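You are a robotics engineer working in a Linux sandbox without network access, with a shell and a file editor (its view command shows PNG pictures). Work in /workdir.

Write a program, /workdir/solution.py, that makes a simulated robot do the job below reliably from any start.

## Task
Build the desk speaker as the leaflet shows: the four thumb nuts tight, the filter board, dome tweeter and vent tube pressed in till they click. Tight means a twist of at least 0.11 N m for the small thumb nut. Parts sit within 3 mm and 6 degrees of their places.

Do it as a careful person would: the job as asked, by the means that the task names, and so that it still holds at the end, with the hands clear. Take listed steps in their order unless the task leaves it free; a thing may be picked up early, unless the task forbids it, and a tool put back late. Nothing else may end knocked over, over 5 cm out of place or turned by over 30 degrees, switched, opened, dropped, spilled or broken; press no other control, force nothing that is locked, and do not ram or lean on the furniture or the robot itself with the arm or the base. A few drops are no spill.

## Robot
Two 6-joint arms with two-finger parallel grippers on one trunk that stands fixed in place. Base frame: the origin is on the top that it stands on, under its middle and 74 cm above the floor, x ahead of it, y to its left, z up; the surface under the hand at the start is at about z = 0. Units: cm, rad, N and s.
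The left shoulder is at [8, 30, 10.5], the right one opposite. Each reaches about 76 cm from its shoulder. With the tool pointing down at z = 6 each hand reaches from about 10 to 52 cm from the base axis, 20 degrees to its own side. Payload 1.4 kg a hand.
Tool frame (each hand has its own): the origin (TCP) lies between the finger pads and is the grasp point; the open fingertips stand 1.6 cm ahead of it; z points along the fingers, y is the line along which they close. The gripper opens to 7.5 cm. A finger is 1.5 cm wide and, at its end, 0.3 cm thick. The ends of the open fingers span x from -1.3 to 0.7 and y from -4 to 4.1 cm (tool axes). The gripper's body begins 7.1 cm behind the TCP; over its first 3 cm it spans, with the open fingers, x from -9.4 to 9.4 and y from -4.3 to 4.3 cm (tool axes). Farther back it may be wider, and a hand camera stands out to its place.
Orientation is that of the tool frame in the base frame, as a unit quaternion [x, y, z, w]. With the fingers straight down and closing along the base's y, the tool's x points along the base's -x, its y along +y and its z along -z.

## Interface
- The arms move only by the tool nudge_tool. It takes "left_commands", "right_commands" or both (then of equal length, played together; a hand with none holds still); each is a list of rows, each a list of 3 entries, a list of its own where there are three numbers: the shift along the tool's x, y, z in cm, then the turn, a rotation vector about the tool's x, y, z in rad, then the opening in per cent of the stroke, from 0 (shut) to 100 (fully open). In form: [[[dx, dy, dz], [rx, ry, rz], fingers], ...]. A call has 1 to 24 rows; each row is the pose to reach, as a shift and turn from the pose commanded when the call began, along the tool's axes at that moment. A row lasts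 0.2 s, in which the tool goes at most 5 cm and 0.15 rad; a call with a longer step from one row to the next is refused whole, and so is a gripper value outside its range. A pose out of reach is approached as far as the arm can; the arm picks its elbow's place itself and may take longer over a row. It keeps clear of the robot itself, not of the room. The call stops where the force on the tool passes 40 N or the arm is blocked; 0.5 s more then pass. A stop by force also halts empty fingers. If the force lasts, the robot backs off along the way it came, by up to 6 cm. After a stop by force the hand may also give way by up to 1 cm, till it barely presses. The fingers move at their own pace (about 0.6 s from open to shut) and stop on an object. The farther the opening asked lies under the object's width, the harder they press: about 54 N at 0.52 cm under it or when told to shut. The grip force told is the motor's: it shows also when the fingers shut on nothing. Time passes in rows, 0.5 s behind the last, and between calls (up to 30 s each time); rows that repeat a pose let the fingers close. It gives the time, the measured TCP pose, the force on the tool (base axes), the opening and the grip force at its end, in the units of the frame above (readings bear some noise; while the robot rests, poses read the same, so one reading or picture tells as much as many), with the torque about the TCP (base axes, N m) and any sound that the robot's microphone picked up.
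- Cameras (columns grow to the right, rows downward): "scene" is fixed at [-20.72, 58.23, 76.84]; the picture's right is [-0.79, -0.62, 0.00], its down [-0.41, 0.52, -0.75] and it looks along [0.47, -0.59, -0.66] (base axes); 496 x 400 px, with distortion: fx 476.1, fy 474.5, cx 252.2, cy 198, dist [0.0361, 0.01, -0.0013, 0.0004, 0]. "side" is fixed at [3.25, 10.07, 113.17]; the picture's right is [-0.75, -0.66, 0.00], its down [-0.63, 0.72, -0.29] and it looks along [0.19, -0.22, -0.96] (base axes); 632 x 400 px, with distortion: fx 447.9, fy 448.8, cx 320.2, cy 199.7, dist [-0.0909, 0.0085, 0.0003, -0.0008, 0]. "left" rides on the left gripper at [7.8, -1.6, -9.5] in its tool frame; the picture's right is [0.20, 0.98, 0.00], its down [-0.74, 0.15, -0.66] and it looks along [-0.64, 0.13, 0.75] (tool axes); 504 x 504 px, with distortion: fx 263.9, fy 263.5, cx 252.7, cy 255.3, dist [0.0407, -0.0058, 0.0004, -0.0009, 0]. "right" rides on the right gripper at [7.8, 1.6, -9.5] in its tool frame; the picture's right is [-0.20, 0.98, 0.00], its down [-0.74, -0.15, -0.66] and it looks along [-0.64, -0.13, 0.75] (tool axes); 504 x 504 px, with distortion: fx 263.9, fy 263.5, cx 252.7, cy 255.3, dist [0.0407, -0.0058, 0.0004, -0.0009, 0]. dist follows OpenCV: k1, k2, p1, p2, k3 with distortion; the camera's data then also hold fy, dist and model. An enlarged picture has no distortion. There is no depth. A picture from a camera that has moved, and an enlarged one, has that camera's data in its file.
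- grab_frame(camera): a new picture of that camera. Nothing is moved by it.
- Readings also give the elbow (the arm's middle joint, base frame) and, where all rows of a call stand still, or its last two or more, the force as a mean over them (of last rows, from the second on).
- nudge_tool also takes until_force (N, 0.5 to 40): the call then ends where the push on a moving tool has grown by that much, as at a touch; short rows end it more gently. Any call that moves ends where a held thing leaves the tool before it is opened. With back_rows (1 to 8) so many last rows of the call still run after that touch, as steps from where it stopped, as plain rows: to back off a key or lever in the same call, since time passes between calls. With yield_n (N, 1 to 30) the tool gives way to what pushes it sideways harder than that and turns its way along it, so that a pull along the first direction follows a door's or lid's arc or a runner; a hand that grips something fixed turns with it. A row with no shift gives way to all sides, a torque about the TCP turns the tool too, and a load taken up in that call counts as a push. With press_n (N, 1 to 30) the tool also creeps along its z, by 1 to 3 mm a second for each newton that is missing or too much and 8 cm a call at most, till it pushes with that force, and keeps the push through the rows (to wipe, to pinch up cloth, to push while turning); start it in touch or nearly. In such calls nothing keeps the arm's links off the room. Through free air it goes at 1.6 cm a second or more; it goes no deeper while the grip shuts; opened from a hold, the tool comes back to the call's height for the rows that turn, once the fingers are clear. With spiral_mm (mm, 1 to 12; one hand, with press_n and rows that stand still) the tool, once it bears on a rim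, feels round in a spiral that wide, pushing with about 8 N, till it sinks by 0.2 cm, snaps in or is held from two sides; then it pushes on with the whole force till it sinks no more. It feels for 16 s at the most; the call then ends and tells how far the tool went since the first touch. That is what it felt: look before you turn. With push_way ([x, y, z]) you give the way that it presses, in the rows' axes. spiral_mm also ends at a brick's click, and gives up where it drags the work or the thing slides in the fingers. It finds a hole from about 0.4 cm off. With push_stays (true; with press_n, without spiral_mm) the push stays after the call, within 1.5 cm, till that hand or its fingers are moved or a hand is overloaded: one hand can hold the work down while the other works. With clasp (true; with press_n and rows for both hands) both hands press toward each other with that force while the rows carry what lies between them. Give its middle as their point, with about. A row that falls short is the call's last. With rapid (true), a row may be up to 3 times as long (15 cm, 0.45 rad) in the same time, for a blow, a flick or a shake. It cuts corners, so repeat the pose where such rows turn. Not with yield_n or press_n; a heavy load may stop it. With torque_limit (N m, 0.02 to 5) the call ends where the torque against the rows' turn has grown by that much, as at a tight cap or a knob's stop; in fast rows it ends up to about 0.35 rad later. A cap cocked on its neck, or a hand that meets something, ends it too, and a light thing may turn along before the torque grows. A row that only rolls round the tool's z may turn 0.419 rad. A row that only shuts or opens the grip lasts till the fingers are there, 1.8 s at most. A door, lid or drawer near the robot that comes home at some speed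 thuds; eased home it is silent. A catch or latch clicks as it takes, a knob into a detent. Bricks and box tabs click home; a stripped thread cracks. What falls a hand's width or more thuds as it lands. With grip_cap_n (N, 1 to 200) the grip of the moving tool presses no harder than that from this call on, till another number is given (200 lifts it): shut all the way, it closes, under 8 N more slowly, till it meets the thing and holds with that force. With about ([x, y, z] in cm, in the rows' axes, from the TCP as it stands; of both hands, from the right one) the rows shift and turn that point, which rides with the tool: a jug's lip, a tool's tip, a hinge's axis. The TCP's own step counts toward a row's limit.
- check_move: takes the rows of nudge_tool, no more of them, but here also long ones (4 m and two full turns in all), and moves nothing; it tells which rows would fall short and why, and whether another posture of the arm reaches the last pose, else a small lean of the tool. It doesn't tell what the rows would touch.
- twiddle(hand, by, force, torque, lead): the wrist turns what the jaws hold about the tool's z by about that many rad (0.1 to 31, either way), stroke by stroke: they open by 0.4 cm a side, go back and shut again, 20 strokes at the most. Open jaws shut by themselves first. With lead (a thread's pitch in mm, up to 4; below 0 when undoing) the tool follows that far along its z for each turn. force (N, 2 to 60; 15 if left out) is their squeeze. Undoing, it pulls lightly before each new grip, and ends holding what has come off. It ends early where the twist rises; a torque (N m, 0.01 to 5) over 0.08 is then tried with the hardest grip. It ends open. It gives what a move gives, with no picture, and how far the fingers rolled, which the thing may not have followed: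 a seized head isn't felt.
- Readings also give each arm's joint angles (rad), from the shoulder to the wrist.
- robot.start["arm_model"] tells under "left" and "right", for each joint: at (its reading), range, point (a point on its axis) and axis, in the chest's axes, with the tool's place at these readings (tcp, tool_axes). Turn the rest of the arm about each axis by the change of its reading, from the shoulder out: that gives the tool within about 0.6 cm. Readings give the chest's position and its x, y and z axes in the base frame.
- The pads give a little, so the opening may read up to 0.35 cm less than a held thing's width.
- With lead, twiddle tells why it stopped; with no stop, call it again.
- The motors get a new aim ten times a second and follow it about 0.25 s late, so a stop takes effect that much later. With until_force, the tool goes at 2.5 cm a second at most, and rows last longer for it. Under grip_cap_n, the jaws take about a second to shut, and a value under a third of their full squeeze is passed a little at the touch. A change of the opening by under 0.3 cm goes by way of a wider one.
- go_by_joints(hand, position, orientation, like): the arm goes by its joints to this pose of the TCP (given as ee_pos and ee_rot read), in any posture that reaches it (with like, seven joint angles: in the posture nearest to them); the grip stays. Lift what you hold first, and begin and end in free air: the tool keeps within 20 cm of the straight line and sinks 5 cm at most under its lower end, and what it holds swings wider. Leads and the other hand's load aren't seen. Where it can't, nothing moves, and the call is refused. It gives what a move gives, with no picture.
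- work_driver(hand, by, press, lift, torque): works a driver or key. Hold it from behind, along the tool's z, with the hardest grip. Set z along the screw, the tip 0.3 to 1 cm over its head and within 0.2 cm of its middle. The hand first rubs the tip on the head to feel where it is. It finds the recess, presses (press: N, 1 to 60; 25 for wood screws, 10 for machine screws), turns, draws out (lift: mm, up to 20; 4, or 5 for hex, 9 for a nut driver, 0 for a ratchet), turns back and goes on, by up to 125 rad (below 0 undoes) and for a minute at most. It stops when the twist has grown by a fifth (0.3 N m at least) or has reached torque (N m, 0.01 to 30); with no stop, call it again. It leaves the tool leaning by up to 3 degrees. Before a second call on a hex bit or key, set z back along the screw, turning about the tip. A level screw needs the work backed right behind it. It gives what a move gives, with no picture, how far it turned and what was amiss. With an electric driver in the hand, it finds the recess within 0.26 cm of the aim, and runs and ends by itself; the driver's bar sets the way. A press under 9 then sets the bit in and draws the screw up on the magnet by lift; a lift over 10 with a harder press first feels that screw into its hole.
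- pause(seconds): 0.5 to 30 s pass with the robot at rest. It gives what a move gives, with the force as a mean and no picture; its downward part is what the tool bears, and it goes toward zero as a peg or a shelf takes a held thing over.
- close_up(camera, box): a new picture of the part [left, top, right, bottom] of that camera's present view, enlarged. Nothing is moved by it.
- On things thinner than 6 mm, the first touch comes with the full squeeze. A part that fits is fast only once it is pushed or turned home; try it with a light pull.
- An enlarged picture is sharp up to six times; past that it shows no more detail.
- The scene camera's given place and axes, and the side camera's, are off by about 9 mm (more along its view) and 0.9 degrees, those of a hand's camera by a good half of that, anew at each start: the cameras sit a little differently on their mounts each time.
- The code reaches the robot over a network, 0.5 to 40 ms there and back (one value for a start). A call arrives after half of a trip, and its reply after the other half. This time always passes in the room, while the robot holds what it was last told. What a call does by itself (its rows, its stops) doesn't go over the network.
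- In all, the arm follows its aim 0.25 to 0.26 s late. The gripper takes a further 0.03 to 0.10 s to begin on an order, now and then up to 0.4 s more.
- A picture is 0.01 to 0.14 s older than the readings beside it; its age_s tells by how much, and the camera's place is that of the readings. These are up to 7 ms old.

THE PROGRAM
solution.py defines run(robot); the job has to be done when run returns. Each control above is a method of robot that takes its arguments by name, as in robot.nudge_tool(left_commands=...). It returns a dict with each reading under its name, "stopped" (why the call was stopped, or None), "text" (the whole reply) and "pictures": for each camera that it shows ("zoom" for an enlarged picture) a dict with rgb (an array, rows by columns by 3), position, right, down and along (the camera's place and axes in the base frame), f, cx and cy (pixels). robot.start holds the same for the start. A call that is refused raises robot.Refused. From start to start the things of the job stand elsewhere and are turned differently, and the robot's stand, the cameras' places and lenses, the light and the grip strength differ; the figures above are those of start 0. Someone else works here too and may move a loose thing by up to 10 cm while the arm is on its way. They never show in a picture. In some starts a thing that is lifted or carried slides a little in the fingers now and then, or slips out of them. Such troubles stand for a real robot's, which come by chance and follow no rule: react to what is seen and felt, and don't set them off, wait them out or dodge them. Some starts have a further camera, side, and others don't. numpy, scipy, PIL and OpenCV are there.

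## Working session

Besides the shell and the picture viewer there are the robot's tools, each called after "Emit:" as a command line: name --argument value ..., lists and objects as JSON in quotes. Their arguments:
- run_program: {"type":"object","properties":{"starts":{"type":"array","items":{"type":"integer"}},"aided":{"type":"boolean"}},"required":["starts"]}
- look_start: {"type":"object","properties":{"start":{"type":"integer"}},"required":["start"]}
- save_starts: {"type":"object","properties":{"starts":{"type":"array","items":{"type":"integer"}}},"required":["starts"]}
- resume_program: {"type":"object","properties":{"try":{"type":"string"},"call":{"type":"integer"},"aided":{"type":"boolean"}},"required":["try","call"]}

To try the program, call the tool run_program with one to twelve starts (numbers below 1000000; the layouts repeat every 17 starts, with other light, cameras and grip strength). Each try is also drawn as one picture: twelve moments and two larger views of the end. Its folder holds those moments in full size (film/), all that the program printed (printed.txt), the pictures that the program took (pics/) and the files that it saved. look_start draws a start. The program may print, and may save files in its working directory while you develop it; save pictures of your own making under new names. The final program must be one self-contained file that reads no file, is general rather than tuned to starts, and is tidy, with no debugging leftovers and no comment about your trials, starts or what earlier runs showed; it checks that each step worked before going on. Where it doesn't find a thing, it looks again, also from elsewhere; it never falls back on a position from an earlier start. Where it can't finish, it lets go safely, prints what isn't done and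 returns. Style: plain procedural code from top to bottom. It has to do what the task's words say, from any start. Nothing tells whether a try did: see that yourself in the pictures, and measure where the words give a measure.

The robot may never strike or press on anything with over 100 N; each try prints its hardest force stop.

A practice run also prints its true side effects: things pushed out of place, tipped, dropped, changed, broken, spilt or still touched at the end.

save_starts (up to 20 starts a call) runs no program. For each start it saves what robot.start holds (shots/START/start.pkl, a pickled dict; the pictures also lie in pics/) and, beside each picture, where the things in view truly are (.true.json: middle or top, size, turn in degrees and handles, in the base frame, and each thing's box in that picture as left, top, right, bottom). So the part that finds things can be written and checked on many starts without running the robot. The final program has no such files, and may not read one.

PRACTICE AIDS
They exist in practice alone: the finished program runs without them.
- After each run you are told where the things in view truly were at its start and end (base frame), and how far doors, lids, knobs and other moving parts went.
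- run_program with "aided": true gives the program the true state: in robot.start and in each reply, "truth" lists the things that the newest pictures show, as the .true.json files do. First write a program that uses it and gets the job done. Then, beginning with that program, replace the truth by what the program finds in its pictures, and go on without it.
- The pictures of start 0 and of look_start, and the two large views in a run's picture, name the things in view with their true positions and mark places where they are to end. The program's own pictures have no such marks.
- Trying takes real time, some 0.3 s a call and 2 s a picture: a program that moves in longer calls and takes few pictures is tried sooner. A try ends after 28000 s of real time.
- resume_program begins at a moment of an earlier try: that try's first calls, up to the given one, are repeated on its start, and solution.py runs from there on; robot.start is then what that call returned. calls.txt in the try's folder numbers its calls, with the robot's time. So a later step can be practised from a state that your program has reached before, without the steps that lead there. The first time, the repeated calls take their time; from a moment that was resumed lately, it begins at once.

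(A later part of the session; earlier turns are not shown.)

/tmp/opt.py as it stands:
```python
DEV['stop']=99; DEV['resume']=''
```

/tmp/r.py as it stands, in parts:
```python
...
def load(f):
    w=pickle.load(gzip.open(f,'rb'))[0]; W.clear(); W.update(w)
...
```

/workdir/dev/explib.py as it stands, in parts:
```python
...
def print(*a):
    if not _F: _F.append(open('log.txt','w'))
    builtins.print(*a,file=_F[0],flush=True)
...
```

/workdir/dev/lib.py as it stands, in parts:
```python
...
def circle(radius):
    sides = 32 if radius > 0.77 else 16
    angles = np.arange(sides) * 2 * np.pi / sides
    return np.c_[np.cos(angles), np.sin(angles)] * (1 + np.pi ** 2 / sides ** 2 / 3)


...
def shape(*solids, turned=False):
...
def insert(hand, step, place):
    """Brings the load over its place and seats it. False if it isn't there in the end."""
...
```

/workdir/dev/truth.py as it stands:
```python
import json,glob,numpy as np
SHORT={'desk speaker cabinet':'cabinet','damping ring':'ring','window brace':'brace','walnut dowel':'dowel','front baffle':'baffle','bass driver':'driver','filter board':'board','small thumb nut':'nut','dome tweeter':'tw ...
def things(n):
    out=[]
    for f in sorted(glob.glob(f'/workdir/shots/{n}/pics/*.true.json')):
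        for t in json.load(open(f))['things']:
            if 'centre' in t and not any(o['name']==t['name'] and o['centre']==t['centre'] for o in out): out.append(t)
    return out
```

```bash
cd /workdir/src; cat 5see.py
```

```text
# ---------------------------------------------------------------- looking at things and finding them

PARTS = ["cabinet", "baffle", "holder", "driver", "brace", "ring", "tweeter", "tube", "board"] + ["nut"] * 4 + ["dowel"] * 4
LANDMARKS = ("cabinet", "baffle", "holder", "driver")
# The colour that gives a thing away: its name, the size of the patch and how high that lies.
MARKS = {"cabinet": ("oak", 12, 4), "baffle": ("oak", 11, 2), "holder": ("pale", 8, 1.8), "driver": ("yellow", 5, 4), "brace": ("ply", 4, 1),
         "ring": ("grey", 4, 2), "tweeter": ("black", 4, 2.3), "tube": ("slate", 3, 3), "board": ("blue", 1.8, 2), "nut": ("brass", 1.5, 1),
         "dowel": ("walnut", 0.8, 1.5)}
# How often a thing looks the same in one turn about its z; 0 for round things.
SYMMETRY = {"cabinet": 1, "baffle": 1, "holder": 1, "driver": 4, "brace": 2, "board": 1, "ring": 0, "tweeter": 0, "tube": 0, "nut": 0, "dowel": 0}
# Parts that can topple, and how they lie then.
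LYING = {"dowel": pose(ry(np.pi / 2), (-1.5, 0, 0.39)), "nut": pose(ry(np.pi / 2), (-0.96, 0, 0.886)), "tube": pose(ry(1.433), (-2.2, 0, 1.486))}
GRID_X, GRID_Y = np.arange(-25.0, 100), np.arange(-85.0, 100)
CELLS = np.stack(np.meshgrid(GRID_X, GRID_Y, [0.0], indexing="ij"), -1).reshape(-1, 3)


def unfound(kind):
    return dict(kind=kind, shape=SHAPES[kind], state="missing", failed=[], astray=W["begun"])


def known(*states):
    return [thing for thing in W["things"] if thing["state"] in (states or ("loose", "held", "fitted"))]


def loose(kind):
    return [thing for thing in known("loose") if thing["kind"] == kind]


def one(kind):
    return next(thing for thing in W["things"] if thing["kind"] == kind)


def work():
    """The piece of the speaker that shows best from above."""
    return one("baffle") if one("baffle")["state"] == "fitted" else one("cabinet")


def limbs(hand):
    return list(zip(LIMBS, true_chain(hand, W[hand]["q"])[0][[0, 2, 3, 4, 5]]))


def scene_of(view, skip=None):
    back = inv(where(view["camera"]))
    bodies = [(SHAPES["mat"], np.eye(4)), (MAST, np.eye(4))] + limbs("left") + limbs("right")
    bodies += [(thing["shape"], where(thing)) for thing in [W["left"], W["right"]] + known() if thing is not skip]
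    return [(body, back @ T) for body, T in bodies]


def develop(name, picture):
    """Takes out a picture's distortion and colour cast; the green mat is the reference."""
    camera, rgb = W["cameras"][name], picture["rgb"]
    focal, centre = np.array([picture["f"], picture.get("fy", picture["f"])]), np.array([picture["cx"], picture["cy"]])
    if picture.get("dist") is not None:
        K = np.array([[focal[0], 0, centre[0]], [0, focal[1], centre[1]], [0, 0, 1]])
        maps = cv2.initUndistortRectifyMap(K, np.array(picture["dist"], float), None, K, rgb.shape[1::-1], cv2.CV_32FC1)
        rgb = cv2.remap(rgb, *maps, cv2.INTER_LINEAR, borderMode=cv2.BORDER_REPLICATE)
    smooth = cv2.GaussianBlur(rgb.astype(np.float32), (0, 0), 0.7)
    image = tones(smooth)
    green = image[(np.abs(image[..., 1] + 0.205) < 0.11) & (np.abs(image[..., 2] + 0.18) < 0.1)]
    weight = len(green) / image[..., 0].size * min(1, 264 / focal[0]) ** 2
    if len(green) > 200:
        camera["balance"] += (np.median(green, 0) - COLOURS["mat"][0] - camera["balance"]) * weight / (weight + camera["trust"])
        camera["trust"] = min(1.0, camera["trust"] + weight)
    return dict(camera=camera, smooth=smooth, image=(image - camera["balance"]).astype(np.float32), balance=camera["balance"].copy(),
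                pic=DEV["pics"],  #DEV
                focal=focal, centre=centre, size=np.array(rgb.shape[1::-1]), maps={})


def snap(name, points=None):
    """A new picture from a camera, enlarged round these points of the base frame if there are any."""
    if points is None:
        return develop(name, call("grab_frame", camera=name)["pictures"][name])
    camera = W["cameras"][name]
    uv, size = project(camera, apply(inv(where(camera)), points)), camera["size"]
    half = np.clip(np.ptp(uv, axis=0).max() / 2 + 12, 45, size.min() / 2 - 1)
    middle = np.clip((uv.min(0) + uv.max(0)) / 2, half, size - half - 1)
    return develop(name, call("close_up", camera=name, box=np.r_[middle - half, middle + half].tolist())["pictures"]["zoom"])


def around(thing, margin):
    """Corners of a box round a thing."""
    points = apply(where(thing), thing["shape"]["points"])
    return np.stack(np.meshgrid(*np.c_[points.min(0) - margin, points.max(0) + margin]), -1).reshape(-1, 3)


def bolt_turn(view, T, others):
    """How far the driver is turned from a pose, by the light that comes through its four bolt holes; None if they don't show."""
    angles = np.radians(np.arange(45, 405, 0.25))
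    points = apply(T, np.c_[4.7 * np.cos(angles), 4.7 * np.sin(angles), np.full(len(angles), 3.82)])
    uv = project(view, points)
    depth, _, which = cast([(SHAPES["driver"], T)] + others, rays_of(view, uv))
    clear = minimum_filter1d((which == 0) & (depth > points[:, 2] - 0.6) & in_view(view, uv, 3), 21, mode="wrap")
    ring = lookup(view["image"], uv[None])[0]
    light = (ring - median_filter(ring, (101, 1), mode="wrap")) * (1, 2, 2)
    light = np.where(light[:, 0] > -0.03, np.minimum(np.linalg.norm(light, axis=1), 0.35), 0) * clear
    folded = gaussian_filter1d(light.reshape(4, -1).sum(0), 5, mode="wrap")
    peak = folded.argmax()
    folded = np.roll(folded, 180 - peak) - np.median(folded)
    note("bolts", peak / 4, folded[180], np.delete(folded, np.s_[150:211]).max(), view["focal"][0] / points[0, 2])  #DEV
    if view["focal"][0] < 7 * points[0, 2] or folded[180] < max(0.15, 1.5 * np.delete(folded, np.s_[150:211]).max()):
        return None
    offset = np.average(np.arange(-20, 21), weights=np.maximum(folded[160:201] - 0.3 * folded[180], 0))
    return np.radians(((peak + offset) / 4 + 45) % 90 - 45)


def best_fit(view, thing, others, T, cov, enough, gate):
    """Share of the edges found, pose, information and share of right colours of the best fit near a pose."""
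    body, best = thing["shape"], (0, T, None, 0)
    blur = blur_of(view, body, T, cov)
    for attempt in range(3 if blur > 4 else 2):
        start = search(view, body, T, 2 * cov, others) if blur > 4 or attempt else T
        fitted, information, share = refine(view, body, start, T, cov, others)
        change, colours = untwist(inv(T) @ fitted), agreement(view, body, fitted, others)[2]
        if change @ np.linalg.solve(cov, change) < gate and colours > 0.5 and share > best[0]:
            best = share, fitted, information, colours
        if best[0] > enough + 0.15 * (blur > 8):
            break
    note_fit(view, thing, T, best, blur, cov, others)  #DEV
    return best


def accept(view, thing, fit, others):
    _, T, information, _ = fit
    turn = bolt_turn(view, T, others) if thing["kind"] == "driver" else None
    if turn is not None:
        note("bolt turn", np.degrees(turn))  #DEV
        loosen(thing, [0, 0, 0, 0, 0, abs(turn) if abs(turn) > 0.025 else 0])
        T, information = T @ at(0, 0, 0, turn), information + np.diag([0, 0, 0, 0, 0, 0.006 ** -2])
    fuse(view["camera"], thing, T, information)


def resting(T, sideways, yaw, height=0.02, lean=0.002):
    """Covariance, in a thing's own axes, of a thing that rests on the bench."""
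    A = adjoint(pose(T[:3, :3].T))
    return A @ np.diag(np.square([sideways, sideways, height, lean, lean, yaw])) @ A.T


def sight(view, thing, least=0.4, shifts=(0,)):
    """Fits a thing where it is expected, or shifted by about so many cm.

    True if it is there, False if it plainly isn't, None if the picture can't tell."""
    others, (T, _, cov) = scene_of(view, thing), relative(view["camera"], thing)
    part, pixels, match, behind = agreement(view, thing["shape"], T, others)
    if pixels < 40 or part < 0.25 and pixels < 5000:
        return None
    for shift in shifts if part > 0.5 or pixels > 12000 else shifts[:1]:
        slack, far = resting(where(thing), shift, min(0.3, 0.15 * shift), 0, 0), shift > 0.5
        fit = best_fit(view, thing, others, T, cov + slack, least + 0.1 + 0.1 * far, 20 if far else 45)
        if fit[0] > least + 0.12 * far and fit[3] > 0.75 * far:
            if shift:
                loosen(one("cabinet") if thing["state"] == "fitted" else thing, slack)
            if far and np.linalg.norm(fit[1][:3, 3] - T[:3, 3]) > 1.2:
                note("MOVED", thing["kind"], untwist(inv(T) @ fit[1]))  #DEV
                W["disturbed"] = True
            accept(view, thing, fit, others)
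            return True
    return False if match < 0.35 and behind > 0.45 and part > 0.6 and pixels > 80 else None


def ways_to_rest(thing):
    """A thing stands upright, unless it has gone astray during the job; then it may have toppled."""
    standing = at(0, 0, {"baffle": 0.8, "brace": 0.6}.get(thing["kind"], 0))
    return [standing, LYING[thing["kind"]]] if thing["astray"] and thing["kind"] in LYING else [standing]


def unexplained(view):
    """Mask of the pixels in which nothing known stands before the bench."""
    columns, rows = (np.arange(1.5, n, 4) for n in view["size"])
    which = cast(scene_of(view), rays_of(view, np.stack(np.meshgrid(columns, rows), -1).reshape(-1, 2)))[2]
    return cv2.resize((which == 0).reshape(len(rows), -1).astype(np.float32), tuple(view["size"].tolist()))


def spots_of(view, kind, free):
    """Places on the bench where the picture shows a patch of the thing's colour."""
    colour, size, height = MARKS[kind]
    step, camera = size / 4, where(view["camera"])
    grid = np.stack(np.meshgrid(np.arange(-18, 92, step), np.arange(-75, 90, step), [height], indexing="ij"), -1)[:, :, 0]
    seen = apply(inv(camera), grid)
    uv = project(view, seen)
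    sharp = (seen[..., 2] > 4) & (view["focal"][0] * size > (4 if size < 2 else 14) * seen[..., 2]) & (camera[2, 3] > 0.25 * seen[..., 2])
    patch = np.minimum(1, 3 * lookup(colour_map(view, colour) * (colour_map(view, "mat") < 0.15) * free, uv)) * sharp
    mat = cv2.blur(lookup(colour_map(view, "mat"), uv), (13, 13))
    score, spots = (cv2.blur(patch, (4, 4)) - 0.8 * cv2.blur(patch, (13, 13))) * (mat > 0.08), []
    while len(spots) < 6 and score.max() > 0.22:
        i, j = np.unravel_index(score.argmax(), score.shape)
        spots.append(grid[i, j])
        score[np.linalg.norm(grid - grid[i, j], axis=2) < max(1.1 * size, 2.5)] = 0
    return spots


def discover(view, thing, spot):
    """Tries whether a missing thing lies at a spot, in each way and turn."""
    kind, body, others = thing["kind"], thing["shape"], scene_of(view)
    back, size, trials = inv(where(view["camera"])), MARKS[kind][1], []
    propped = (0.6, 0.05) if kind == "baffle" else ()
    steps = np.linspace(-1, 1, 15) * max(0.6 * size, 1.6)
    shifts = np.stack(np.meshgrid(steps, steps, [0.0]), -1).reshape(-1, 3)
    reach = max(2, min(0.6, body["radius"] / 6) * view["focal"][0] / apply(back, spot)[2])
    for rest in ways_to_rest(thing):
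        folds, turns = 1 if rest[2, 2] < 0.99 else 0 if body["turned"] else SYMMETRY[kind], []
        for yaw in np.arange(0, 2 * np.pi / folds - 0.01, np.pi / 10) if folds else [0]:
            T = at(spot[0], spot[1], 0, yaw) @ rest
            scores = colour_scores(view, body, back @ T, others, np.c_[shifts @ T[:3, :3], 0 * shifts], reach)
            turns.append((scores.max(), at(*shifts[scores.argmax()]) @ T))
        trials += sorted(turns, key=lambda turn: -turn[0])[:3]
    best = (0, None, None)
    for score, T in trials:
        put(thing, None, T, resting(T, max(0.1 * size, 0.35), 0.15, *propped))
        expected, _, cov = relative(view["camera"], thing)
        start = search(view, body, expected, resting(T, max(0.1 * size, 0.35), 0.15, *propped) + 0.05 * cov, others)
        fitted, information, share = refine(view, body, start, expected, cov, others)
        part, pixels, match, _ = agreement(view, body, fitted, others)
        note("try", view["camera"]["name"], kind, T[:2, 3], f"score {score:.2f} share {share:.2f} part {part:.2f} px {pixels:.0f} match {match:.2f}")  #DEV
        change = untwist(inv(expected) @ fitted)
        share -= 0.05 * (T[2, 2] < 0.5)
        if part > 0.55 and pixels > 50 and match > (0.6 if kind == "dowel" else 0.7) and share > best[0] and change @ np.linalg.solve(cov, change) < 30:
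            best = share, fitted, information
    if best[0] < (0.58 if kind == "dowel" else 0.5):
        return False
    T = inv(back) @ best[1]
    rest = max(ways_to_rest(thing), key=lambda way: way[2, :3] @ T[2, :3])
    T = upright(T @ inv(rest), 0) @ rest
    if kind not in LANDMARKS and distances(apply(T, [body["middle"]]), [(other["shape"], where(other)) for other in known()], 1.0, False)[0] < 0:
        return False
    for other in known():
        if other["kind"] == kind and np.linalg.norm(where(other)[:3, 3] - T[:3, 3]) < 1 + 3 * doubt(view["camera"], other):
            return False
    put(thing, None, T, resting(T, 6, 0.5, *propped))
    fuse(view["camera"], thing, *refine(view, body, best[1], *relative(view["camera"], thing)[::2], others)[:2])
    thing.update(state="loose", lead=0.0)
    note_found(thing)  #DEV
    if kind == "holder" and one("brace")["state"] == "missing":
        thing["shape"], one("brace")["state"] = SHAPES["empty holder"], "loose"
        put(one("brace"), thing, at(0, 0, 0.6), [0.06, 0.4, 0.05, 0.003, 0.02, 0.01])
    return True


def lose(thing):
    note("lost", thing["kind"], where(thing)[:3, 3])  #DEV
    W["unseen"] = np.maximum(W["unseen"], np.where(np.linalg.norm(CELLS - where(thing)[:3, 3], axis=1) < 14, 6, 0.3))
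    thing.update(state="missing", astray=W["begun"])


def doubt(viewer, thing):
    """By how many cm a thing may be off, as seen from a camera or hand."""
    return np.sqrt(np.trace(relative(viewer, thing)[2][:3, :3]))


def check_ends(view, thing):
    """Weighs a thing's pose against the one turned end for end, which looks much the same from afar."""
    others, T, cov = scene_of(view, thing), relative(view["camera"], thing)[0], np.diag(np.square([0.15] * 3 + [0.02] * 3))
    as_it_is, turned = (refine(view, thing["shape"], P, P, cov, others)[2] for P in (T, T @ at(0, 0, 0, np.pi)))
    thing["lead"] += as_it_is - turned
    if thing["lead"] < -0.1:
        note("FLIP", thing["kind"], thing["lead"])  #DEV
        T, thing["lead"] = where(thing) @ at(0, 0, 0, np.pi), -thing["lead"]
        put(thing, None, T, resting(T, 0.5, 0.03, *((0.3, 0.03) if thing["kind"] == "baffle" else ())))
        sight(view, thing)


def observe(view, kinds=PARTS):
    """Checks the loose things in a picture, looks for the missing ones and notes what it shows of the bench."""
    for thing in [work() if thing["kind"] == "cabinet" else thing for thing in known("loose") if thing["kind"] in kinds]:
        unsure, big = doubt(view["camera"], thing), thing["kind"] in LANDMARKS
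        seen = sight(view, thing, 0.45, (0, 4) if big else (0,)) if unsure < 0.7 * thing["shape"]["radius"] else None
        if seen and thing["kind"] in ("cabinet", "baffle") and thing["lead"] < 0.5 and not (thing is work() and known("fitted")):
            check_ends(view, thing)
        if seen is False and unsure < 1:
            W["disturbed"] |= big
            if thing is not work() or not known("fitted"):
                lose(thing)
    free, back = unexplained(view), inv(where(view["camera"]))
    for kind in dict.fromkeys(thing["kind"] for thing in known("missing") if thing["kind"] in kinds):
        if kind == "brace" and one("holder")["state"] == "missing":
            continue
        for spot in spots_of(view, kind, free):
            thing = next((thing for thing in known("missing") if thing["kind"] == kind), None)
            if thing and lookup(free, project(view, apply(back, spot))[None, None]) > 0.3 and discover(view, thing, spot):
                free = unexplained(view)
    note_bench(view, free)
    if kinds is PARTS:
        seen = apply(back, CELLS)
        scale = view["focal"][0] / np.linalg.norm(seen, axis=1) * (seen[:, 2] > 1) * in_view(view, project(view, seen), 0)
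        mat, _, bench = masks_at(view, seen).T
        W["unseen"] *= 1 - np.interp(scale, (2, 6), (0, 1)) * np.where(bench, np.where(mat, 0.9, 0.45), 0.04)


def note_bench(view, free):
    """Marks where a picture shows the mat and where something white, as the wall and the leaflet are, and maps the bench anew."""
    image, camera = view["image"], dict(view["camera"])
    white = ((image[..., 0] > 0.15) & (np.abs(image[..., 1]) < 0.09) & (np.abs(image[..., 2]) < 0.13)).astype(np.float32)
    mat = (cv2.blur((colour_map(view, "mat") > 0.08).astype(np.float32), (5, 5)) > 0.85).astype(np.float32)
    view["masks"] = np.dstack([mat, cv2.blur(white, (15, 15)) > 0.4, free > 0.9]).astype(np.uint8)
    if camera["name"] in HANDS:
        camera["on"] = dict(hand=camera["name"], q=camera["on"]["q"])
    if view["focal"][0] < 1.1 * camera["focal"]:
        earlier = [k for k, kept in enumerate(W["views"]) if kept["camera"]["name"] == camera["name"]]
        if len(earlier) > (13 if camera["name"] in HANDS else 2):
            del W["views"][earlier[-1]]
        W["views"].append(dict(camera=camera, masks=view["masks"], focal=view["focal"], centre=view["centre"]))
        map_bench()


def masks_at(view, seen):
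    return lookup(view["masks"], project(view, seen)[None])[0] * (seen[:, 2:] > 1)


def find_leaflet(white, bare):
    """Pose of the leaflet's stand, whose footprint juts out from the wall; None if the map shows none."""
    offsets, best = np.stack(np.meshgrid(*[np.arange(-30, 31)] * 2, [0], indexing="ij"), -1)[:, :, 0], (1.1, None)
    for yaw in np.radians(np.arange(-105, 106, 3)):
        depth, across, _ = np.moveaxis(offsets @ rz(yaw), -1, 0)
        zones = [(np.abs(depth - middle) <= deep) & (np.abs(across - side) <= wide)
                 for middle, deep, side, wide in ((4.5, 4, 0, 21.5), (-1.5, 2, 0, 21.5), (5.5, 5, 24, 2.5), (5.5, 5, -24, 2.5))]
        inside, before, left, right = (cv2.filter2D(np.float32(white) - bare, -1, zone / zone.sum(), borderType=cv2.BORDER_CONSTANT) for zone in zones)
        score = (inside - before / 2 - (left + right) / 4) * (inside > 0.7) * (before < -0.3) * (np.maximum(left, right) < 0.4) * (left + right < -0.5)
        if score.max() > best[0]:
            best = score.max(), at(*CELLS[score.argmax()], yaw)
    note("leaflet", best[0], best[1] is not None and (best[1][:2, 3], np.degrees(untwist(best[1])[5])))  #DEV
    return best[1]


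def wall_or_bench(white, bare):
    """The cells of the bench and those behind its longest white edge; white beyond the other edges is the floor."""
    if bare.sum() < 500:
        return np.ones(len(CELLS), bool)
    beyond = CELLS[:, :2] @ np.array([rz(yaw)[:2, 0] for yaw in np.radians(np.arange(0, 360, 4))]).T
    beyond -= np.percentile(beyond[bare], 99.5, axis=0)
    length = np.sum(beyond[white & (beyond.max(1) < 12)] > 0, 0)
    return (beyond.max(1) < 0) | np.any(beyond[:, length >= 0.75 * length.max()] > -2, 1)


def map_bench():
    """Works out which cells are bare mat, and how high the white obstacles can be."""
    votes, height = np.zeros((len(CELLS), 3)), np.full(len(CELLS), 45.0)
    for view in W["views"]:
        back = inv(where(view["camera"]))
        masks = masks_at(view, apply(back, CELLS))
        votes += masks * masks[:, 2:]
        for z in (2, 4, 7, 10, 14, 18, 24, 30):
            height = np.where(masks_at(view, apply(back, CELLS + (0, 0, z)))[:, 0], np.minimum(height, z), height)
    grid = (len(GRID_X), len(GRID_Y))
    W["bare"] = votes[:, 0] > 0.3 * votes[:, 2]
    white = ((votes[:, 1] > 0.45 * votes[:, 2]) & ~W["bare"]).astype(np.uint8).reshape(grid)
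    white = cv2.morphologyEx(cv2.morphologyEx(white, cv2.MORPH_OPEN, np.ones((3, 3))), cv2.MORPH_CLOSE, np.ones((15, 15)))
    white = white * wall_or_bench(white.ravel() > 0, W["bare"]).reshape(grid)
    leaflet = find_leaflet(white, W["bare"].reshape(grid))
    W["fixtures"] = [(MAST, np.eye(4))] + ([] if leaflet is None else [(LEAFLET, leaflet)])
    if leaflet is not None:
        white[np.all(np.abs(apply(inv(leaflet), CELLS) - (8, 0, 0)) < (11, 26, 1), 1).reshape(grid)] = 0
    tall = cv2.morphologyEx((white * (~W["bare"] * height).reshape(grid)).astype(np.float32), cv2.MORPH_OPEN, np.ones((5, 5)))
    W["tall"] = cv2.dilate(tall, np.ones((11, 11)))
    outside, inside = (cv2.distanceTransform(mask.astype(np.uint8), cv2.DIST_L2, 5) for mask in (tall < 5, tall >= 5))
    W["to tall"] = outside - inside
    W["sighted"] = votes[:, 2] > 0
    bare, other = (mask.reshape(grid).astype(np.uint8) for mask in (W["bare"], W["sighted"] & ~W["bare"]))
    empty = cv2.morphologyEx(bare, cv2.MORPH_CLOSE, np.ones((9, 9))) > cv2.morphologyEx(other, cv2.MORPH_OPEN, np.ones((2, 2)))
    W["space"] = cv2.distanceTransform(empty.astype(np.uint8), cv2.DIST_L2, 5).ravel()
```

```bash
cd /workdir; cat /tmp/mast.py; cat /tmp/ed.py; cat dev/go.sh dev/sum.sh; ls runs | tr '\n' ' '; ls runs/018_start113 runs/018_start113/pics | head -40
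```

```text
import sys,pickle,glob,json; sys.path.insert(0,'/workdir/dev')
import lib; from lib import *
def cam(j):
    R=np.array([j['right'],j['down'],j['along']]).T; return R,np.array(j['position'])
def proj(j,P):
    R,p=cam(j); K=np.array([[j['f'],0,j['cx']],[0,j.get('fy',j['f']),j['cy']],[0,0,1.]])
    return cv2.projectPoints(((np.array(P,float)-p)@R).reshape(-1,1,3),np.zeros(3),np.zeros(3),K,np.array(j.get('dist') or [0]*5,float))[0][:,0]
ims=[]
L=[f for f in sorted(glob.glob('/workdir/runs/018_start*/pics/000_s*.png'))]
for f in L:
    j=json.load(open(f[:-4]+'.json')); im=cv2.imread(f); u=proj(j,[(0,0,0),(0,0,45)])
    ok=all(0<a<im.shape[1] and 0<b<im.shape[0] for a,b in u)
    print(f.split('/')[3],f[-9:],np.round(j['position']),u.round(0).tolist(),ok)
import re
def sub(f,a,b,n=1):
    s=open(f).read(); assert s.count(a)>=1,(f,a); assert n!=1 or s.count(a)==1,(f,a,s.count(a)); open(f,'w').write(s.replace(a,b))
def func(f,name,new):
    s=open(f).read(); m=re.search(r'^def '+name+r'\(.*?(?=^\S|\Z)',s[s.index('def '+name+'('):][:0]+s,flags=0) if False else None
    i=s.index('def '+name+'('); m=re.search(r'\n\n\n(?=\S)',s[i:]); j=i+m.start() if m else len(s.rstrip('\n'))
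    open(f,'w').write(s[:i]+new.strip('\n')+s[j:])
import os; os.chdir('/workdir/src')
#!/bin/bash
# go.sh [stop] [resume pickle]  -> dev build
echo "DEV['stop']=${1:-99}; DEV['resume']='$2'" > /tmp/opt.py
cd /workdir && python3 dev/build.py dev /tmp/opt.py ${@:3}
#!/bin/bash
# sum.sh NNN : one line per start
for d in $(ls -d /workdir/runs/$1_start* | sort -V); do python3 - $d <<'P'
import sys,re
L=open(sys.argv[1]+'/log.txt').read().split('\n'); out=[]; t=0
for l in L:
    w=l.split()
    if len(w)<2: continue
    m=re.search(r' t=([\d.]+)',l); t=m.group(1) if m else t
    k=w[1]
    if k=='CHECKPOINT': out.append('|'+w[3]+':')
    elif k=='PLAN': out.append('NOPLAN' if w[3]=='None' else w[3][2]+w[5].strip(',')+('>' if 'False' in l else ''))
    elif k in('DRAG','BRING'): out.append(f' {k}{"(none)" if w[-1] in ("None","False") else ""} ')
    elif k=='tile': out.append('.')
    elif k=='scan': out.append(',')
    elif k=='ENTER': out.append('e')
    elif k=='PUSH': out.append('p')
    elif k=='PRESS': out.append('!')
    elif k=='SWING': out.append(f'[{w[2][0]}{float(w[3])*57.3:.0f} {float(w[4]):.1f}]')
    elif k=='STROKE' and w[3]!='22': out.append('t')
    elif k=='TIGHTENED': out.append('T' if int(w[2])>=2 and float(w[3])<.3 else '(loose)')
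    elif k=='explore': out.append('*')
    elif k=='pause': out.append('BEGIN ')
    elif k=='PLACED': out.append({'True':'+','None':'?','False':'X'}[w[3]])
    elif k in('lost','dropped','SLID','FAILED','MOVED','WRONG','PUTAWAY','JAM','MAKEWAY','FLIP'): out.append(f' {k}({w[2]}) ')
    elif 'no route' in l and out[-1:]!=['~']: out.append('~')
    elif k=='rss': out.append(f' || t={t} calls {w[0]} rss {w[2]} cpu {float(w[4]):.0f} wall {float(w[8]):.0f}')
    if k=='HELDUP': out.append(' HELDUP ')
    if k=='sag': out.append('s')
    if 'leant' in l: out.append(' LEANT ')
    if 'heard: pop' in l: out.append(' POP ')
    if 'thud' in l: out.append(' THUD ')
    if 'crack' in l: out.append(' CRACK ')
print(sys.argv[1].split('start')[-1],''.join(out))
P
done
002_start0 003_start3 004_start20 004_start3 004_start37 005_start20 005_start3 005_start37 006_start0 006_start11 006_start4 006_start6 007_start0 007_start13 007_start4 007_start9 008_start3 009_start3 010_start0 010_start11 010_start14 010_start3 010_start4 010_start6 011_start6 012_start0 012_start1 012_start10 012_start12 012_start14 012_start3 012_start4 012_start5 012_start7 012_start8 013_start11 013_start5 013_start6 013_start7 014_start51 014_start52 014_start55 014_start57 014_start58 014_start59 014_start60 014_start61 014_start62 014_start63 014_start66 014_start67 015_start19 015_start30 015_start36 015_start47 015_start54 015_start56 015_start65 015_start68 015_start72 015_start75 015_start77 015_start78 016_start3 016_start4 016_start5 017_start101 017_start104 017_start85 017_start86 017_start87 017_start88 017_start89 017_start90 017_start92 017_start94 017_start95 017_start98 018_start103 018_start105 018_start106 018_start108 018_start110 018_start111 018_start113 018_start114 018_start115 018_start116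 018_start117 018_start121 runs/018_start113:
calls.pkl
calls.txt
ck0.pkl
ck1.pkl
ck10.pkl
ck11.pkl
ck12.pkl
ck13.pkl
ck14.pkl
ck2.pkl
ck3.pkl
ck4.pkl
ck5.pkl
ck6.pkl
ck7.pkl
ck8.pkl
ck9.pkl
f022.jpg
f023.jpg
f024.jpg
f025.jpg
f026.jpg
f028.jpg
f029.jpg
f030.jpg
f031.jpg
f034.jpg
f035.jpg
f036.jpg
f037.jpg
f038.jpg
f040.jpg
f041.jpg
f042.jpg
f045.jpg
f046.jpg
f047.jpg
f049.jpg
f050.jpg
```

```bash
cd /workdir; cat dev/fake.py; cat /tmp/t9.py; cat /tmp/t6.py; cat /tmp/t10.py; cat dev/devlib.py
```

```text
# A kinematic stand-in for smoke tests: no physics, sightings always succeed without changing anything.
import sys,pickle,gzip,time; sys.path.insert(0,'/workdir/dev')
import lib; from lib import *
lib.DEV['file']=sys.stdout; lib.DEV['save']=False; lib.DEV['max_pics']=lib.DEV['max_calls']=10**6
class Fake:
    class Refused(Exception): pass
    def __init__(s,start): s.start=start; s.t=0; s.C={}; s.gap={}; s.rows=0
    def sync(s):
        for h in HANDS: s.C[h]=chain(h,W[h]['q'])[-1]; s.gap[h]=W[h]['gap']; W[h]['aimed']=s.C[h].copy()
    def reply(s,text=''):
        r=dict(heard='snap' if 'snap' in text else None,time=s.t,text='time\n'+text,stopped=None,pictures={})
        for h in HANDS:
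            r.update({h+'_ee_pos':s.C[h][:3,3],h+'_joint angles':np.insert(joint_angles(h,s.C[h]),2,0),h+'_finger_gap':s.gap[h],h+'_grasp_force':0,h+'_ft_force':[0,0,0],h+'_moment':[0,0,.3]})
        return r
    def pause(s,seconds):
        if not s.C:
            for h in HANDS: s.C[h]=chain(h,np.delete(np.array(s.start[h+'_joint angles'],float),2))[-1]; s.gap[h]=7.5
        return s.reply()
    def nudge_tool(s,left_commands=None,right_commands=None,**o):
        h='left' if left_commands else 'right'; rows=left_commands or right_commands; assert len(rows)<=24
        prev=np.eye(4); k=3 if o.get('rapid') else 1
        for r in rows:
            T=twist(np.r_[r[0],r[1]]); d=untwist(inv(prev)@T); prev=T; assert 0<=r[2]<=100
            assert np.linalg.norm(d[:3])<=5*k and np.linalg.norm(d[3:])<=.15*k,d
            q=joint_angles(h,s.C[h]@T)
            if joint_room(q)<-0.01: print('!!! beyond limits',h,q)
        s.C[h]=s.C[h]@T; s.t+=.2*len(rows)+.5; s.gap[h]=r[2]*.075 or s.width
        return s.reply('heard: snap' if 'until_force' in o else '')
    def check_move(s,**k): return dict(text='every row is in reach')
    width=1.7
def blind():
    lib.snap=lambda *a:dict(); lib.sight=lambda *a,**k:True; lib.observe=lambda *a:None
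    lib.check_load=lambda *a:True
    _take=lib.take
    def take(thing,way): W['robot'].width=way['width']-.1; return _take(thing,way)
    lib.take=take
def from_ck(f):
    w=pickle.load(gzip.open(f,'rb'))[0]; W.clear(); W.update(w); W.setdefault('disturbed',False); W['begun']=True; W['robot']=Fake(None); W['robot'].sync(); blind(); lib.DEV["file"]=open("/dev/null","w"); map_bench()
    for t in W['things']: t['shape']=SHAPES['empty holder' if t['kind']=='holder' and t['state']!='missing' else t['kind']]; t['failed']=[]; t.setdefault('astray',False)
def why(hand,q,points=None,bodies=None):
    points=riding_points(hand) if points is None else points; bodies=bodies or obstacles(hand)
    fr=true_chain(hand,q)[0]; rid=np.c_[apply(fr[-1],points[:,:3]),points[:,3]]; balls=arm_points(fr); out=[]
    for nm,p,l in(('tool',rid,3),('arm',balls,7)):
        d=distances(p,[],l)-p[:,3]; out.append((d.min(),nm,'tall',p[d.argmin(),:3].round(0)))
        d=p[:,2]-p[:,3]; out.append((d.min(),nm,'floor',p[d.argmin(),:3].round(0)))
        T0=W['to tall']; W['to tall']=T0*0+99
        for k,b in enumerate(bodies):
            d=distances(p,[b],l)-p[:,3]; out.append((d.min(),nm,next((n for n,s in SHAPES.items() if len(s['points'])==len(b[0]['points'])),k),p[d.argmin(),:3].round(0)))
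        W['to tall']=T0
    return [(round(float(o[0]),1),)+o[1:] for o in sorted(out,key=lambda o:o[0])[:2]]
class Stop(BaseException): pass
def stop_at_no_route():
    _route=lib.route
    def route(hand,goal,m):
        p=_route(hand,goal,m)
        if p is None and m<.5:
            q=W[hand]['q']; print('NO ROUTE',hand,W[hand]['load'] and W[hand]['load']['kind'],where(W[hand])[:3,3].round(0),q,'->',where(dict(hand=hand,q=goal))[:3,3].round(0),goal); print('  start',why(hand,q)); print('  goal',why(hand,goal))
            pickle.dump(({a:b for a,b in W.items() if a!='robot'},hand,goal),open(f'/tmp/noroute{lib.START}.pkl','wb')); raise Stop
        return p
    lib.route=route
import sys; sys.path.insert(0,'/workdir/dev')
from fake import *
import fake
from truth import things, SHORT
first=True
for run in sys.argv[1:]:
    s=int(run.split('start')[1])
    if first: from_ck(f'/workdir/runs/{run}/ck0.pkl'); first=False; _drag=lib.drag; lib.drag=lambda t:(setattr(W['robot'],'width',.6),_drag(t))[1]
    else:
        fake.blind=lambda:None; from_ck(f'/workdir/runs/{run}/ck0.pkl')
    f=f'/tmp/fake_{run}.txt'; lib.DEV['file']=open(f,'w'); lib.DEV['n']=0; lib.DEV['cpu0']=time.process_time()
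    lib.snap=lambda name,*a:dict(camera=W['cameras'][name])
    if s%17==13 and len(loose('dowel'))<4:
        th=next(x for x in known('missing') if x['kind']=='dowel'); put(th,None,at(-5.7,-4.6,0),[.05]*3+[.002]*3); th['state']='loose'
    print(s,'L%d'%(s%17),[t['kind'] for t in known('missing')],end=' ')
    for k,step in enumerate(STEPS):
        t=time.time(); ok=lib.do_step(step); print(f"{step[0][:3]}{'' if ok else '!!'}{time.time()-t:.0f}",end=' ',flush=True)
    txt=open(f).read(); print('| noroute',txt.count('no route'),'explore',txt.count('explore'),'makeway',txt.count('MAKEWAY'),'plans',txt.count('PLAN'),flush=True)
import sys; sys.path.insert(0,'/workdir/dev')
from fake import *
run,k0,k1=sys.argv[1],int(sys.argv[2]),int(sys.argv[3]); from_ck(f'/workdir/runs/{run}/ck{k0}.pkl'); lib.DEV['file']=open(f'/tmp/fake_{run}.txt','w')
lib.snap=lambda name,*a:dict(camera=W['cameras'][name])
print([(t['kind'],t['state'][0],where(t)[:2,3].round(0).tolist()) for t in known()])
_drag=lib.drag
def drag(t): W['robot'].width=.6; return _drag(t)
lib.drag=drag
for k in range(k0,k1):
    step=STEPS[k]; t=time.time(); ok=lib.do_step(step); print(f"{step[0][:3]}{'' if ok else '!!'}{time.time()-t:.0f}",end=' ',flush=True)
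print()
import sys; sys.path.insert(0,'/workdir/dev')
from fake import *
from_ck('/workdir/runs/018_start115/ck6.pkl')
for t in known('loose'): print(t['kind'],where(t)[:3,3],end='; ')
print()
nut=loose('dowel')[0]; start=where(nut); import collections
for opening in (2.4,):
 for hand in HANDS:
    bodies=obstacles(hand,nut,arms=False); c=collections.Counter(); best=[]
    for way in grips_of('dowel'):
        G=grip_pose(*way)
        if (start@G)[2,2]>-0.3: continue
        low,high=start@G,backed(nut,start@G)
        if strain(hand,[low,high]) is None: continue
        tools=[low @ twist(untwist(inv(low) @ high) * share) for share in (0, 0.25, 0.6, 1)]
        qs=[rough_readings(hand,T) for T in tools]
        cl=clearance(hand,qs,hand_points(hand,opening),bodies,tools)
        best.append((float(cl.min().round(2)),round(np.degrees(way[1])),way[2],qs[cl.argmin()],why(hand,readings_for(hand,tools[cl.argmin()]),hand_points(hand,opening),bodies)))
    best.sort(key=lambda b:-b[0]); print(hand,len(best))
    for b in best[:9]: print(b)
import builtins, time, pickle, os, gzip
np.set_printoptions(precision=2, suppress=True, linewidth=200)
DEV = dict(file=None, calls=[], n=0, pics=0, truth={}, save=True, t0=time.time(), cpu0=time.process_time(), max_calls=1400, max_pics=560, max_cpu=900, max_wall=3200)
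class Budget(BaseException): pass
SHORT={'desk speaker cabinet':'cabinet','damping ring':'ring','window brace':'brace','walnut dowel':'dowel','front baffle':'baffle','bass driver':'driver','filter board':'board','small thumb nut':'nut','dome tweeter':'tweeter','bass vent tube':'tube'}
def note(*a):
    if DEV['file'] is None: DEV['file'] = open('log.txt', 'w')
    builtins.print(f"[{DEV['n']}]", *a, file=DEV['file'], flush=True)
def truth_error(thing):
    L = [t for t in DEV['truth'] or [] if SHORT.get(t['name']) == thing['kind'] and 'centre' in t]
    if not L: return ''
    T = where(thing); c = apply(T, thing['shape']['middle'])
    t = min(L, key=lambda t: np.linalg.norm(c - t['centre']))
    return f"err {c - t['centre']} tilt {t['tilt']}"
def note_found(thing):
    T = where(thing); note('FOUND', thing['kind'], T[:3, 3], f"yaw {np.degrees(np.arctan2(T[1,0],T[0,0])):.0f}", truth_error(thing))
START = int(os.getcwd().split('start')[-1]) if 'start' in os.getcwd() else -1
DEV['skip'] = {}; DEV['fits'] = []
def note_fit(view, thing, T, best, blur, cov, others):
    keep_fit(dict(n=DEV['n'], pic=view['pic'], camera=view['camera']['name'], balance=view['balance'], kind=thing['kind'], state=thing.get('state'), body=thing['shape'], T=T, cov=cov, others=others, fitted=best[1], share=best[0]))
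    d = untwist(inv(T) @ best[1])
    note('fit', view['camera']['name'], f"pic{view.get('pic')}", thing['kind'], thing.get('state', ''), f"share {best[0]:.2f} col {best[3]:.2f} blur {blur:.1f} d", d[:3], np.degrees(d[3:]).round(1))
    view.setdefault('fits', []).append((thing['shape'], best[1], scene_of(view, thing), best[0]))
    if DEV['save'] and view['focal'][0] > 280 and view['camera']['name'] in HANDS: cv2.imwrite(f"f{view['pic']:03d}.jpg", overlay(view))
def overlay(view):
    img = np.clip(view['smooth'][:, :, ::-1], 0, 255).astype(np.uint8).copy()
    for body, T, others, s in view.get('fits', []):
        for u in outline(view, body, T, others, 900)[1]: cv2.circle(img, tuple(np.round(u * 16).astype(int).tolist()), 9, (255, 0, 255) if s > .4 else (0, 0, 255), -1, cv2.LINE_AA, 4)
    return img
def note_call(name, arguments, reply):
    DEV['n'] += 1
    if DEV['n'] > DEV['max_calls'] or DEV['pics'] > DEV['max_pics'] or time.process_time() - DEV['cpu0'] > DEV['max_cpu'] or time.time() - DEV['t0'] > DEV['max_wall']: raise Budget()
    if reply.get('truth'): DEV['truth'] = reply['truth'] if isinstance(reply['truth'], list) else reply['truth']['things']
    DEV['all'].update({t['name']: t for t in DEV['truth'] or []})
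    DEV['pics'] += len(reply.get('pictures') or {})
    keep = {k: v for k, v in reply.items() if k != 'pictures'}
    keep['pictures'] = {c: {a: b for a, b in p.items() if a != 'rgb'} for c, p in (reply.get('pictures') or {}).items()}
    DEV['calls'].append((name, arguments, keep))
    if 'time' in reply:
        h = arguments.get('hand') or ('left' if 'left_commands' in arguments else 'right')
        extra = {k: v for k, v in arguments.items() if not k.endswith('commands') and k != 'hand'}
        odd = [l for l in reply['text'].split('\n') if not l.startswith(('time', 'left', 'right', 'chest', 'stopped')) or 'reach' in l]
        note(name, h, f"t={reply['time']:.1f} rows {len(arguments.get(h + '_commands', []))}", extra or '', 'at', where(W[h])[:3, 3], 'lag', (W[h]['aimed'] @ twist(np.r_[tuple(arguments[h + '_commands'][-1][:2])]))[:3, 3] - reply[h + '_ee_pos'] if name == 'nudge_tool' else '', 'F', reply[h + '_ft_force'], 'gap', reply[h + '_finger_gap'], reply[h + '_grasp_force'], (reply['stopped'] or '')[:62], *odd)
def note_end():
    pickle.dump(DEV['calls'], open('calls.pkl', 'wb')); pickle.dump(DEV['fits'], open('fits.pkl', 'wb'))
    for t in known(): note('end', t['kind'], t['state'], where(t)[:3, 3], truth_error(t))
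    note('rss', __import__('resource').getrusage(0).ru_maxrss // 1024, 'cpu', time.process_time(), 'pics', DEV['pics'], 'wall', time.time() - DEV['t0'])
DEV['stop'] = 99; DEV['resume'] = None
def checkpoint(k):
    W['step'] = k; note('CHECKPOINT step', k, 'call', DEV['n'], f"cpu {time.process_time() - DEV['cpu0']:.0f} wall {time.time() - DEV['t0']:.0f}")
    pickle.dump(({a: b for a, b in W.items() if a != 'robot'}, DEV['n'], DEV['pics'], DEV['all']), gzip.open(f'ck{k}.pkl', 'wb', 1))
def resumed(robot):
    if not DEV['resume']: return False
    w, DEV['n'], DEV['pics'], DEV['all'] = pickle.load(gzip.open(DEV['resume'], 'rb')); W.clear(); W.update(w, robot=robot)
    W.setdefault('clicked', False)
    for t in W['things']: t.setdefault('failed', []); t.setdefault('astray', False); t.setdefault('lead', 1)
    W['begun'] = True
    for t in W['things']: t['shape'] = SHAPES['empty holder' if t['kind'] == 'holder' and t['state'] != 'missing' else t['kind']]
    return True
def truth_place(thing):
    """true place of the thing in the true cabinet's frame"""
    L = [t for t in DEV['truth'] or [] if SHORT.get(t['name']) == thing['kind'] and 'centre' in t]; c = DEV['all'].get('desk speaker cabinet')
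    if not L or not c: return ''
    C = at(*c['centre'][:2], 0, np.radians(c['yaw'])); m = apply(inv(where(one('cabinet'))) @ where(thing), thing['shape']['middle'])
    t = min(L, key=lambda t: np.linalg.norm(apply(inv(C), t['centre']) - m))
    return f"TRUE in cabinet {apply(inv(C), t['centre'])} foot {t['foot_top_z']} yaw {t['yaw'] - c['yaw']:.0f} tilt {t['tilt']} cabinet {c['centre']} {c['yaw']}"
DEV['all'] = {}

def keep_fit(f):
    names = {id(b): k for k, b in SHAPES.items()}; names.update({id(b): k for k, b in enumerate(LIMBS)}); names[id(MAST)] = 'MAST'
    for h in HANDS: names[id(W[h]['shape'])] = (h, W[h]['drawn'])
    f['body'] = names.get(id(f['body']), f['kind']); f['others'] = [(names.get(id(b)), T) for b, T in f['others']]; DEV['fits'].append(f)
def body_of(k): return gripper_shape(*k) if isinstance(k, tuple) else MAST if k == 'MAST' else LIMBS[k] if isinstance(k, int) else SHAPES[k]
def go_on(k):
    note('FAILED', k, STEPS[k][0]); return STEPS[k][0] not in ('baffle', 'driver') and not W['left']['load'] and not W['right']['load']
```

```bash
cd /workdir; cat > /tmp/mast2.py <<'E'
import sys,json; sys.path.insert(0,'/workdir/dev')
import lib; from lib import *
def cam(j):
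    R=np.array([j['right'],j['down'],j['along']]).T; return R,np.array(j['position'])
def proj(j,P):
    R,p=cam(j); K=np.array([[j['f'],0,j['cx']],[0,j.get('fy',j['f']),j['cy']],[0,0,1.]])
    return cv2.projectPoints(((np.array(P,float)-p)@R).reshape(-1,1,3),np.zeros(3),np.zeros(3),K,np.array(j.get('dist') or [0]*5,float))[0][:,0]
ims=[]
for s in sys.argv[1:]:
    n,c=s.split('_'); f=f'/workdir/runs/018_start{n}/pics/000_{c}.png'
    j=json.load(open(f[:-4]+'.json')); im=cv2.imread(f); k=3; im=cv2.resize(im,None,fx=k,fy=k,interpolation=cv2.INTER_CUBIC)
    print(s,np.round(j['position']))
    P=[(x,0,z) for x in range(-30,21,10) for z in range(0,71,10)]; U=proj(j,P)*k+1
    for p,u in zip(P,U):
        if abs(u).max()<5000: cv2.circle(im,tuple(u.round().astype(int).tolist()),3,(0,0,255) if p[0] else (0,255,255),-1); cv2.putText(im,f'{p[0]},{p[2]}',tuple((u+4).round().astype(int).tolist()),0,.35,(0,0,255))
    c=proj(j,[(-5,0,25)])[0]*k; x0,y0=np.clip(c-330,0,np.array(im.shape[1::-1])-660).astype(int); ims.append(im[y0:y0+660,x0:x0+660])
cv2.imwrite('/tmp/a.png',np.vstack([np.hstack(ims[i:i+2]) for i in range(0,len(ims),2)]))
E
python3 /tmp/mast2.py 113_side 106_scene 105_side 117_scene
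```

```text
113_side [ -5. 148.  51.]
106_scene [ 18. 113.  75.]
105_side [  -2. -109.  100.]
117_scene [-15. -88.  91.]
```

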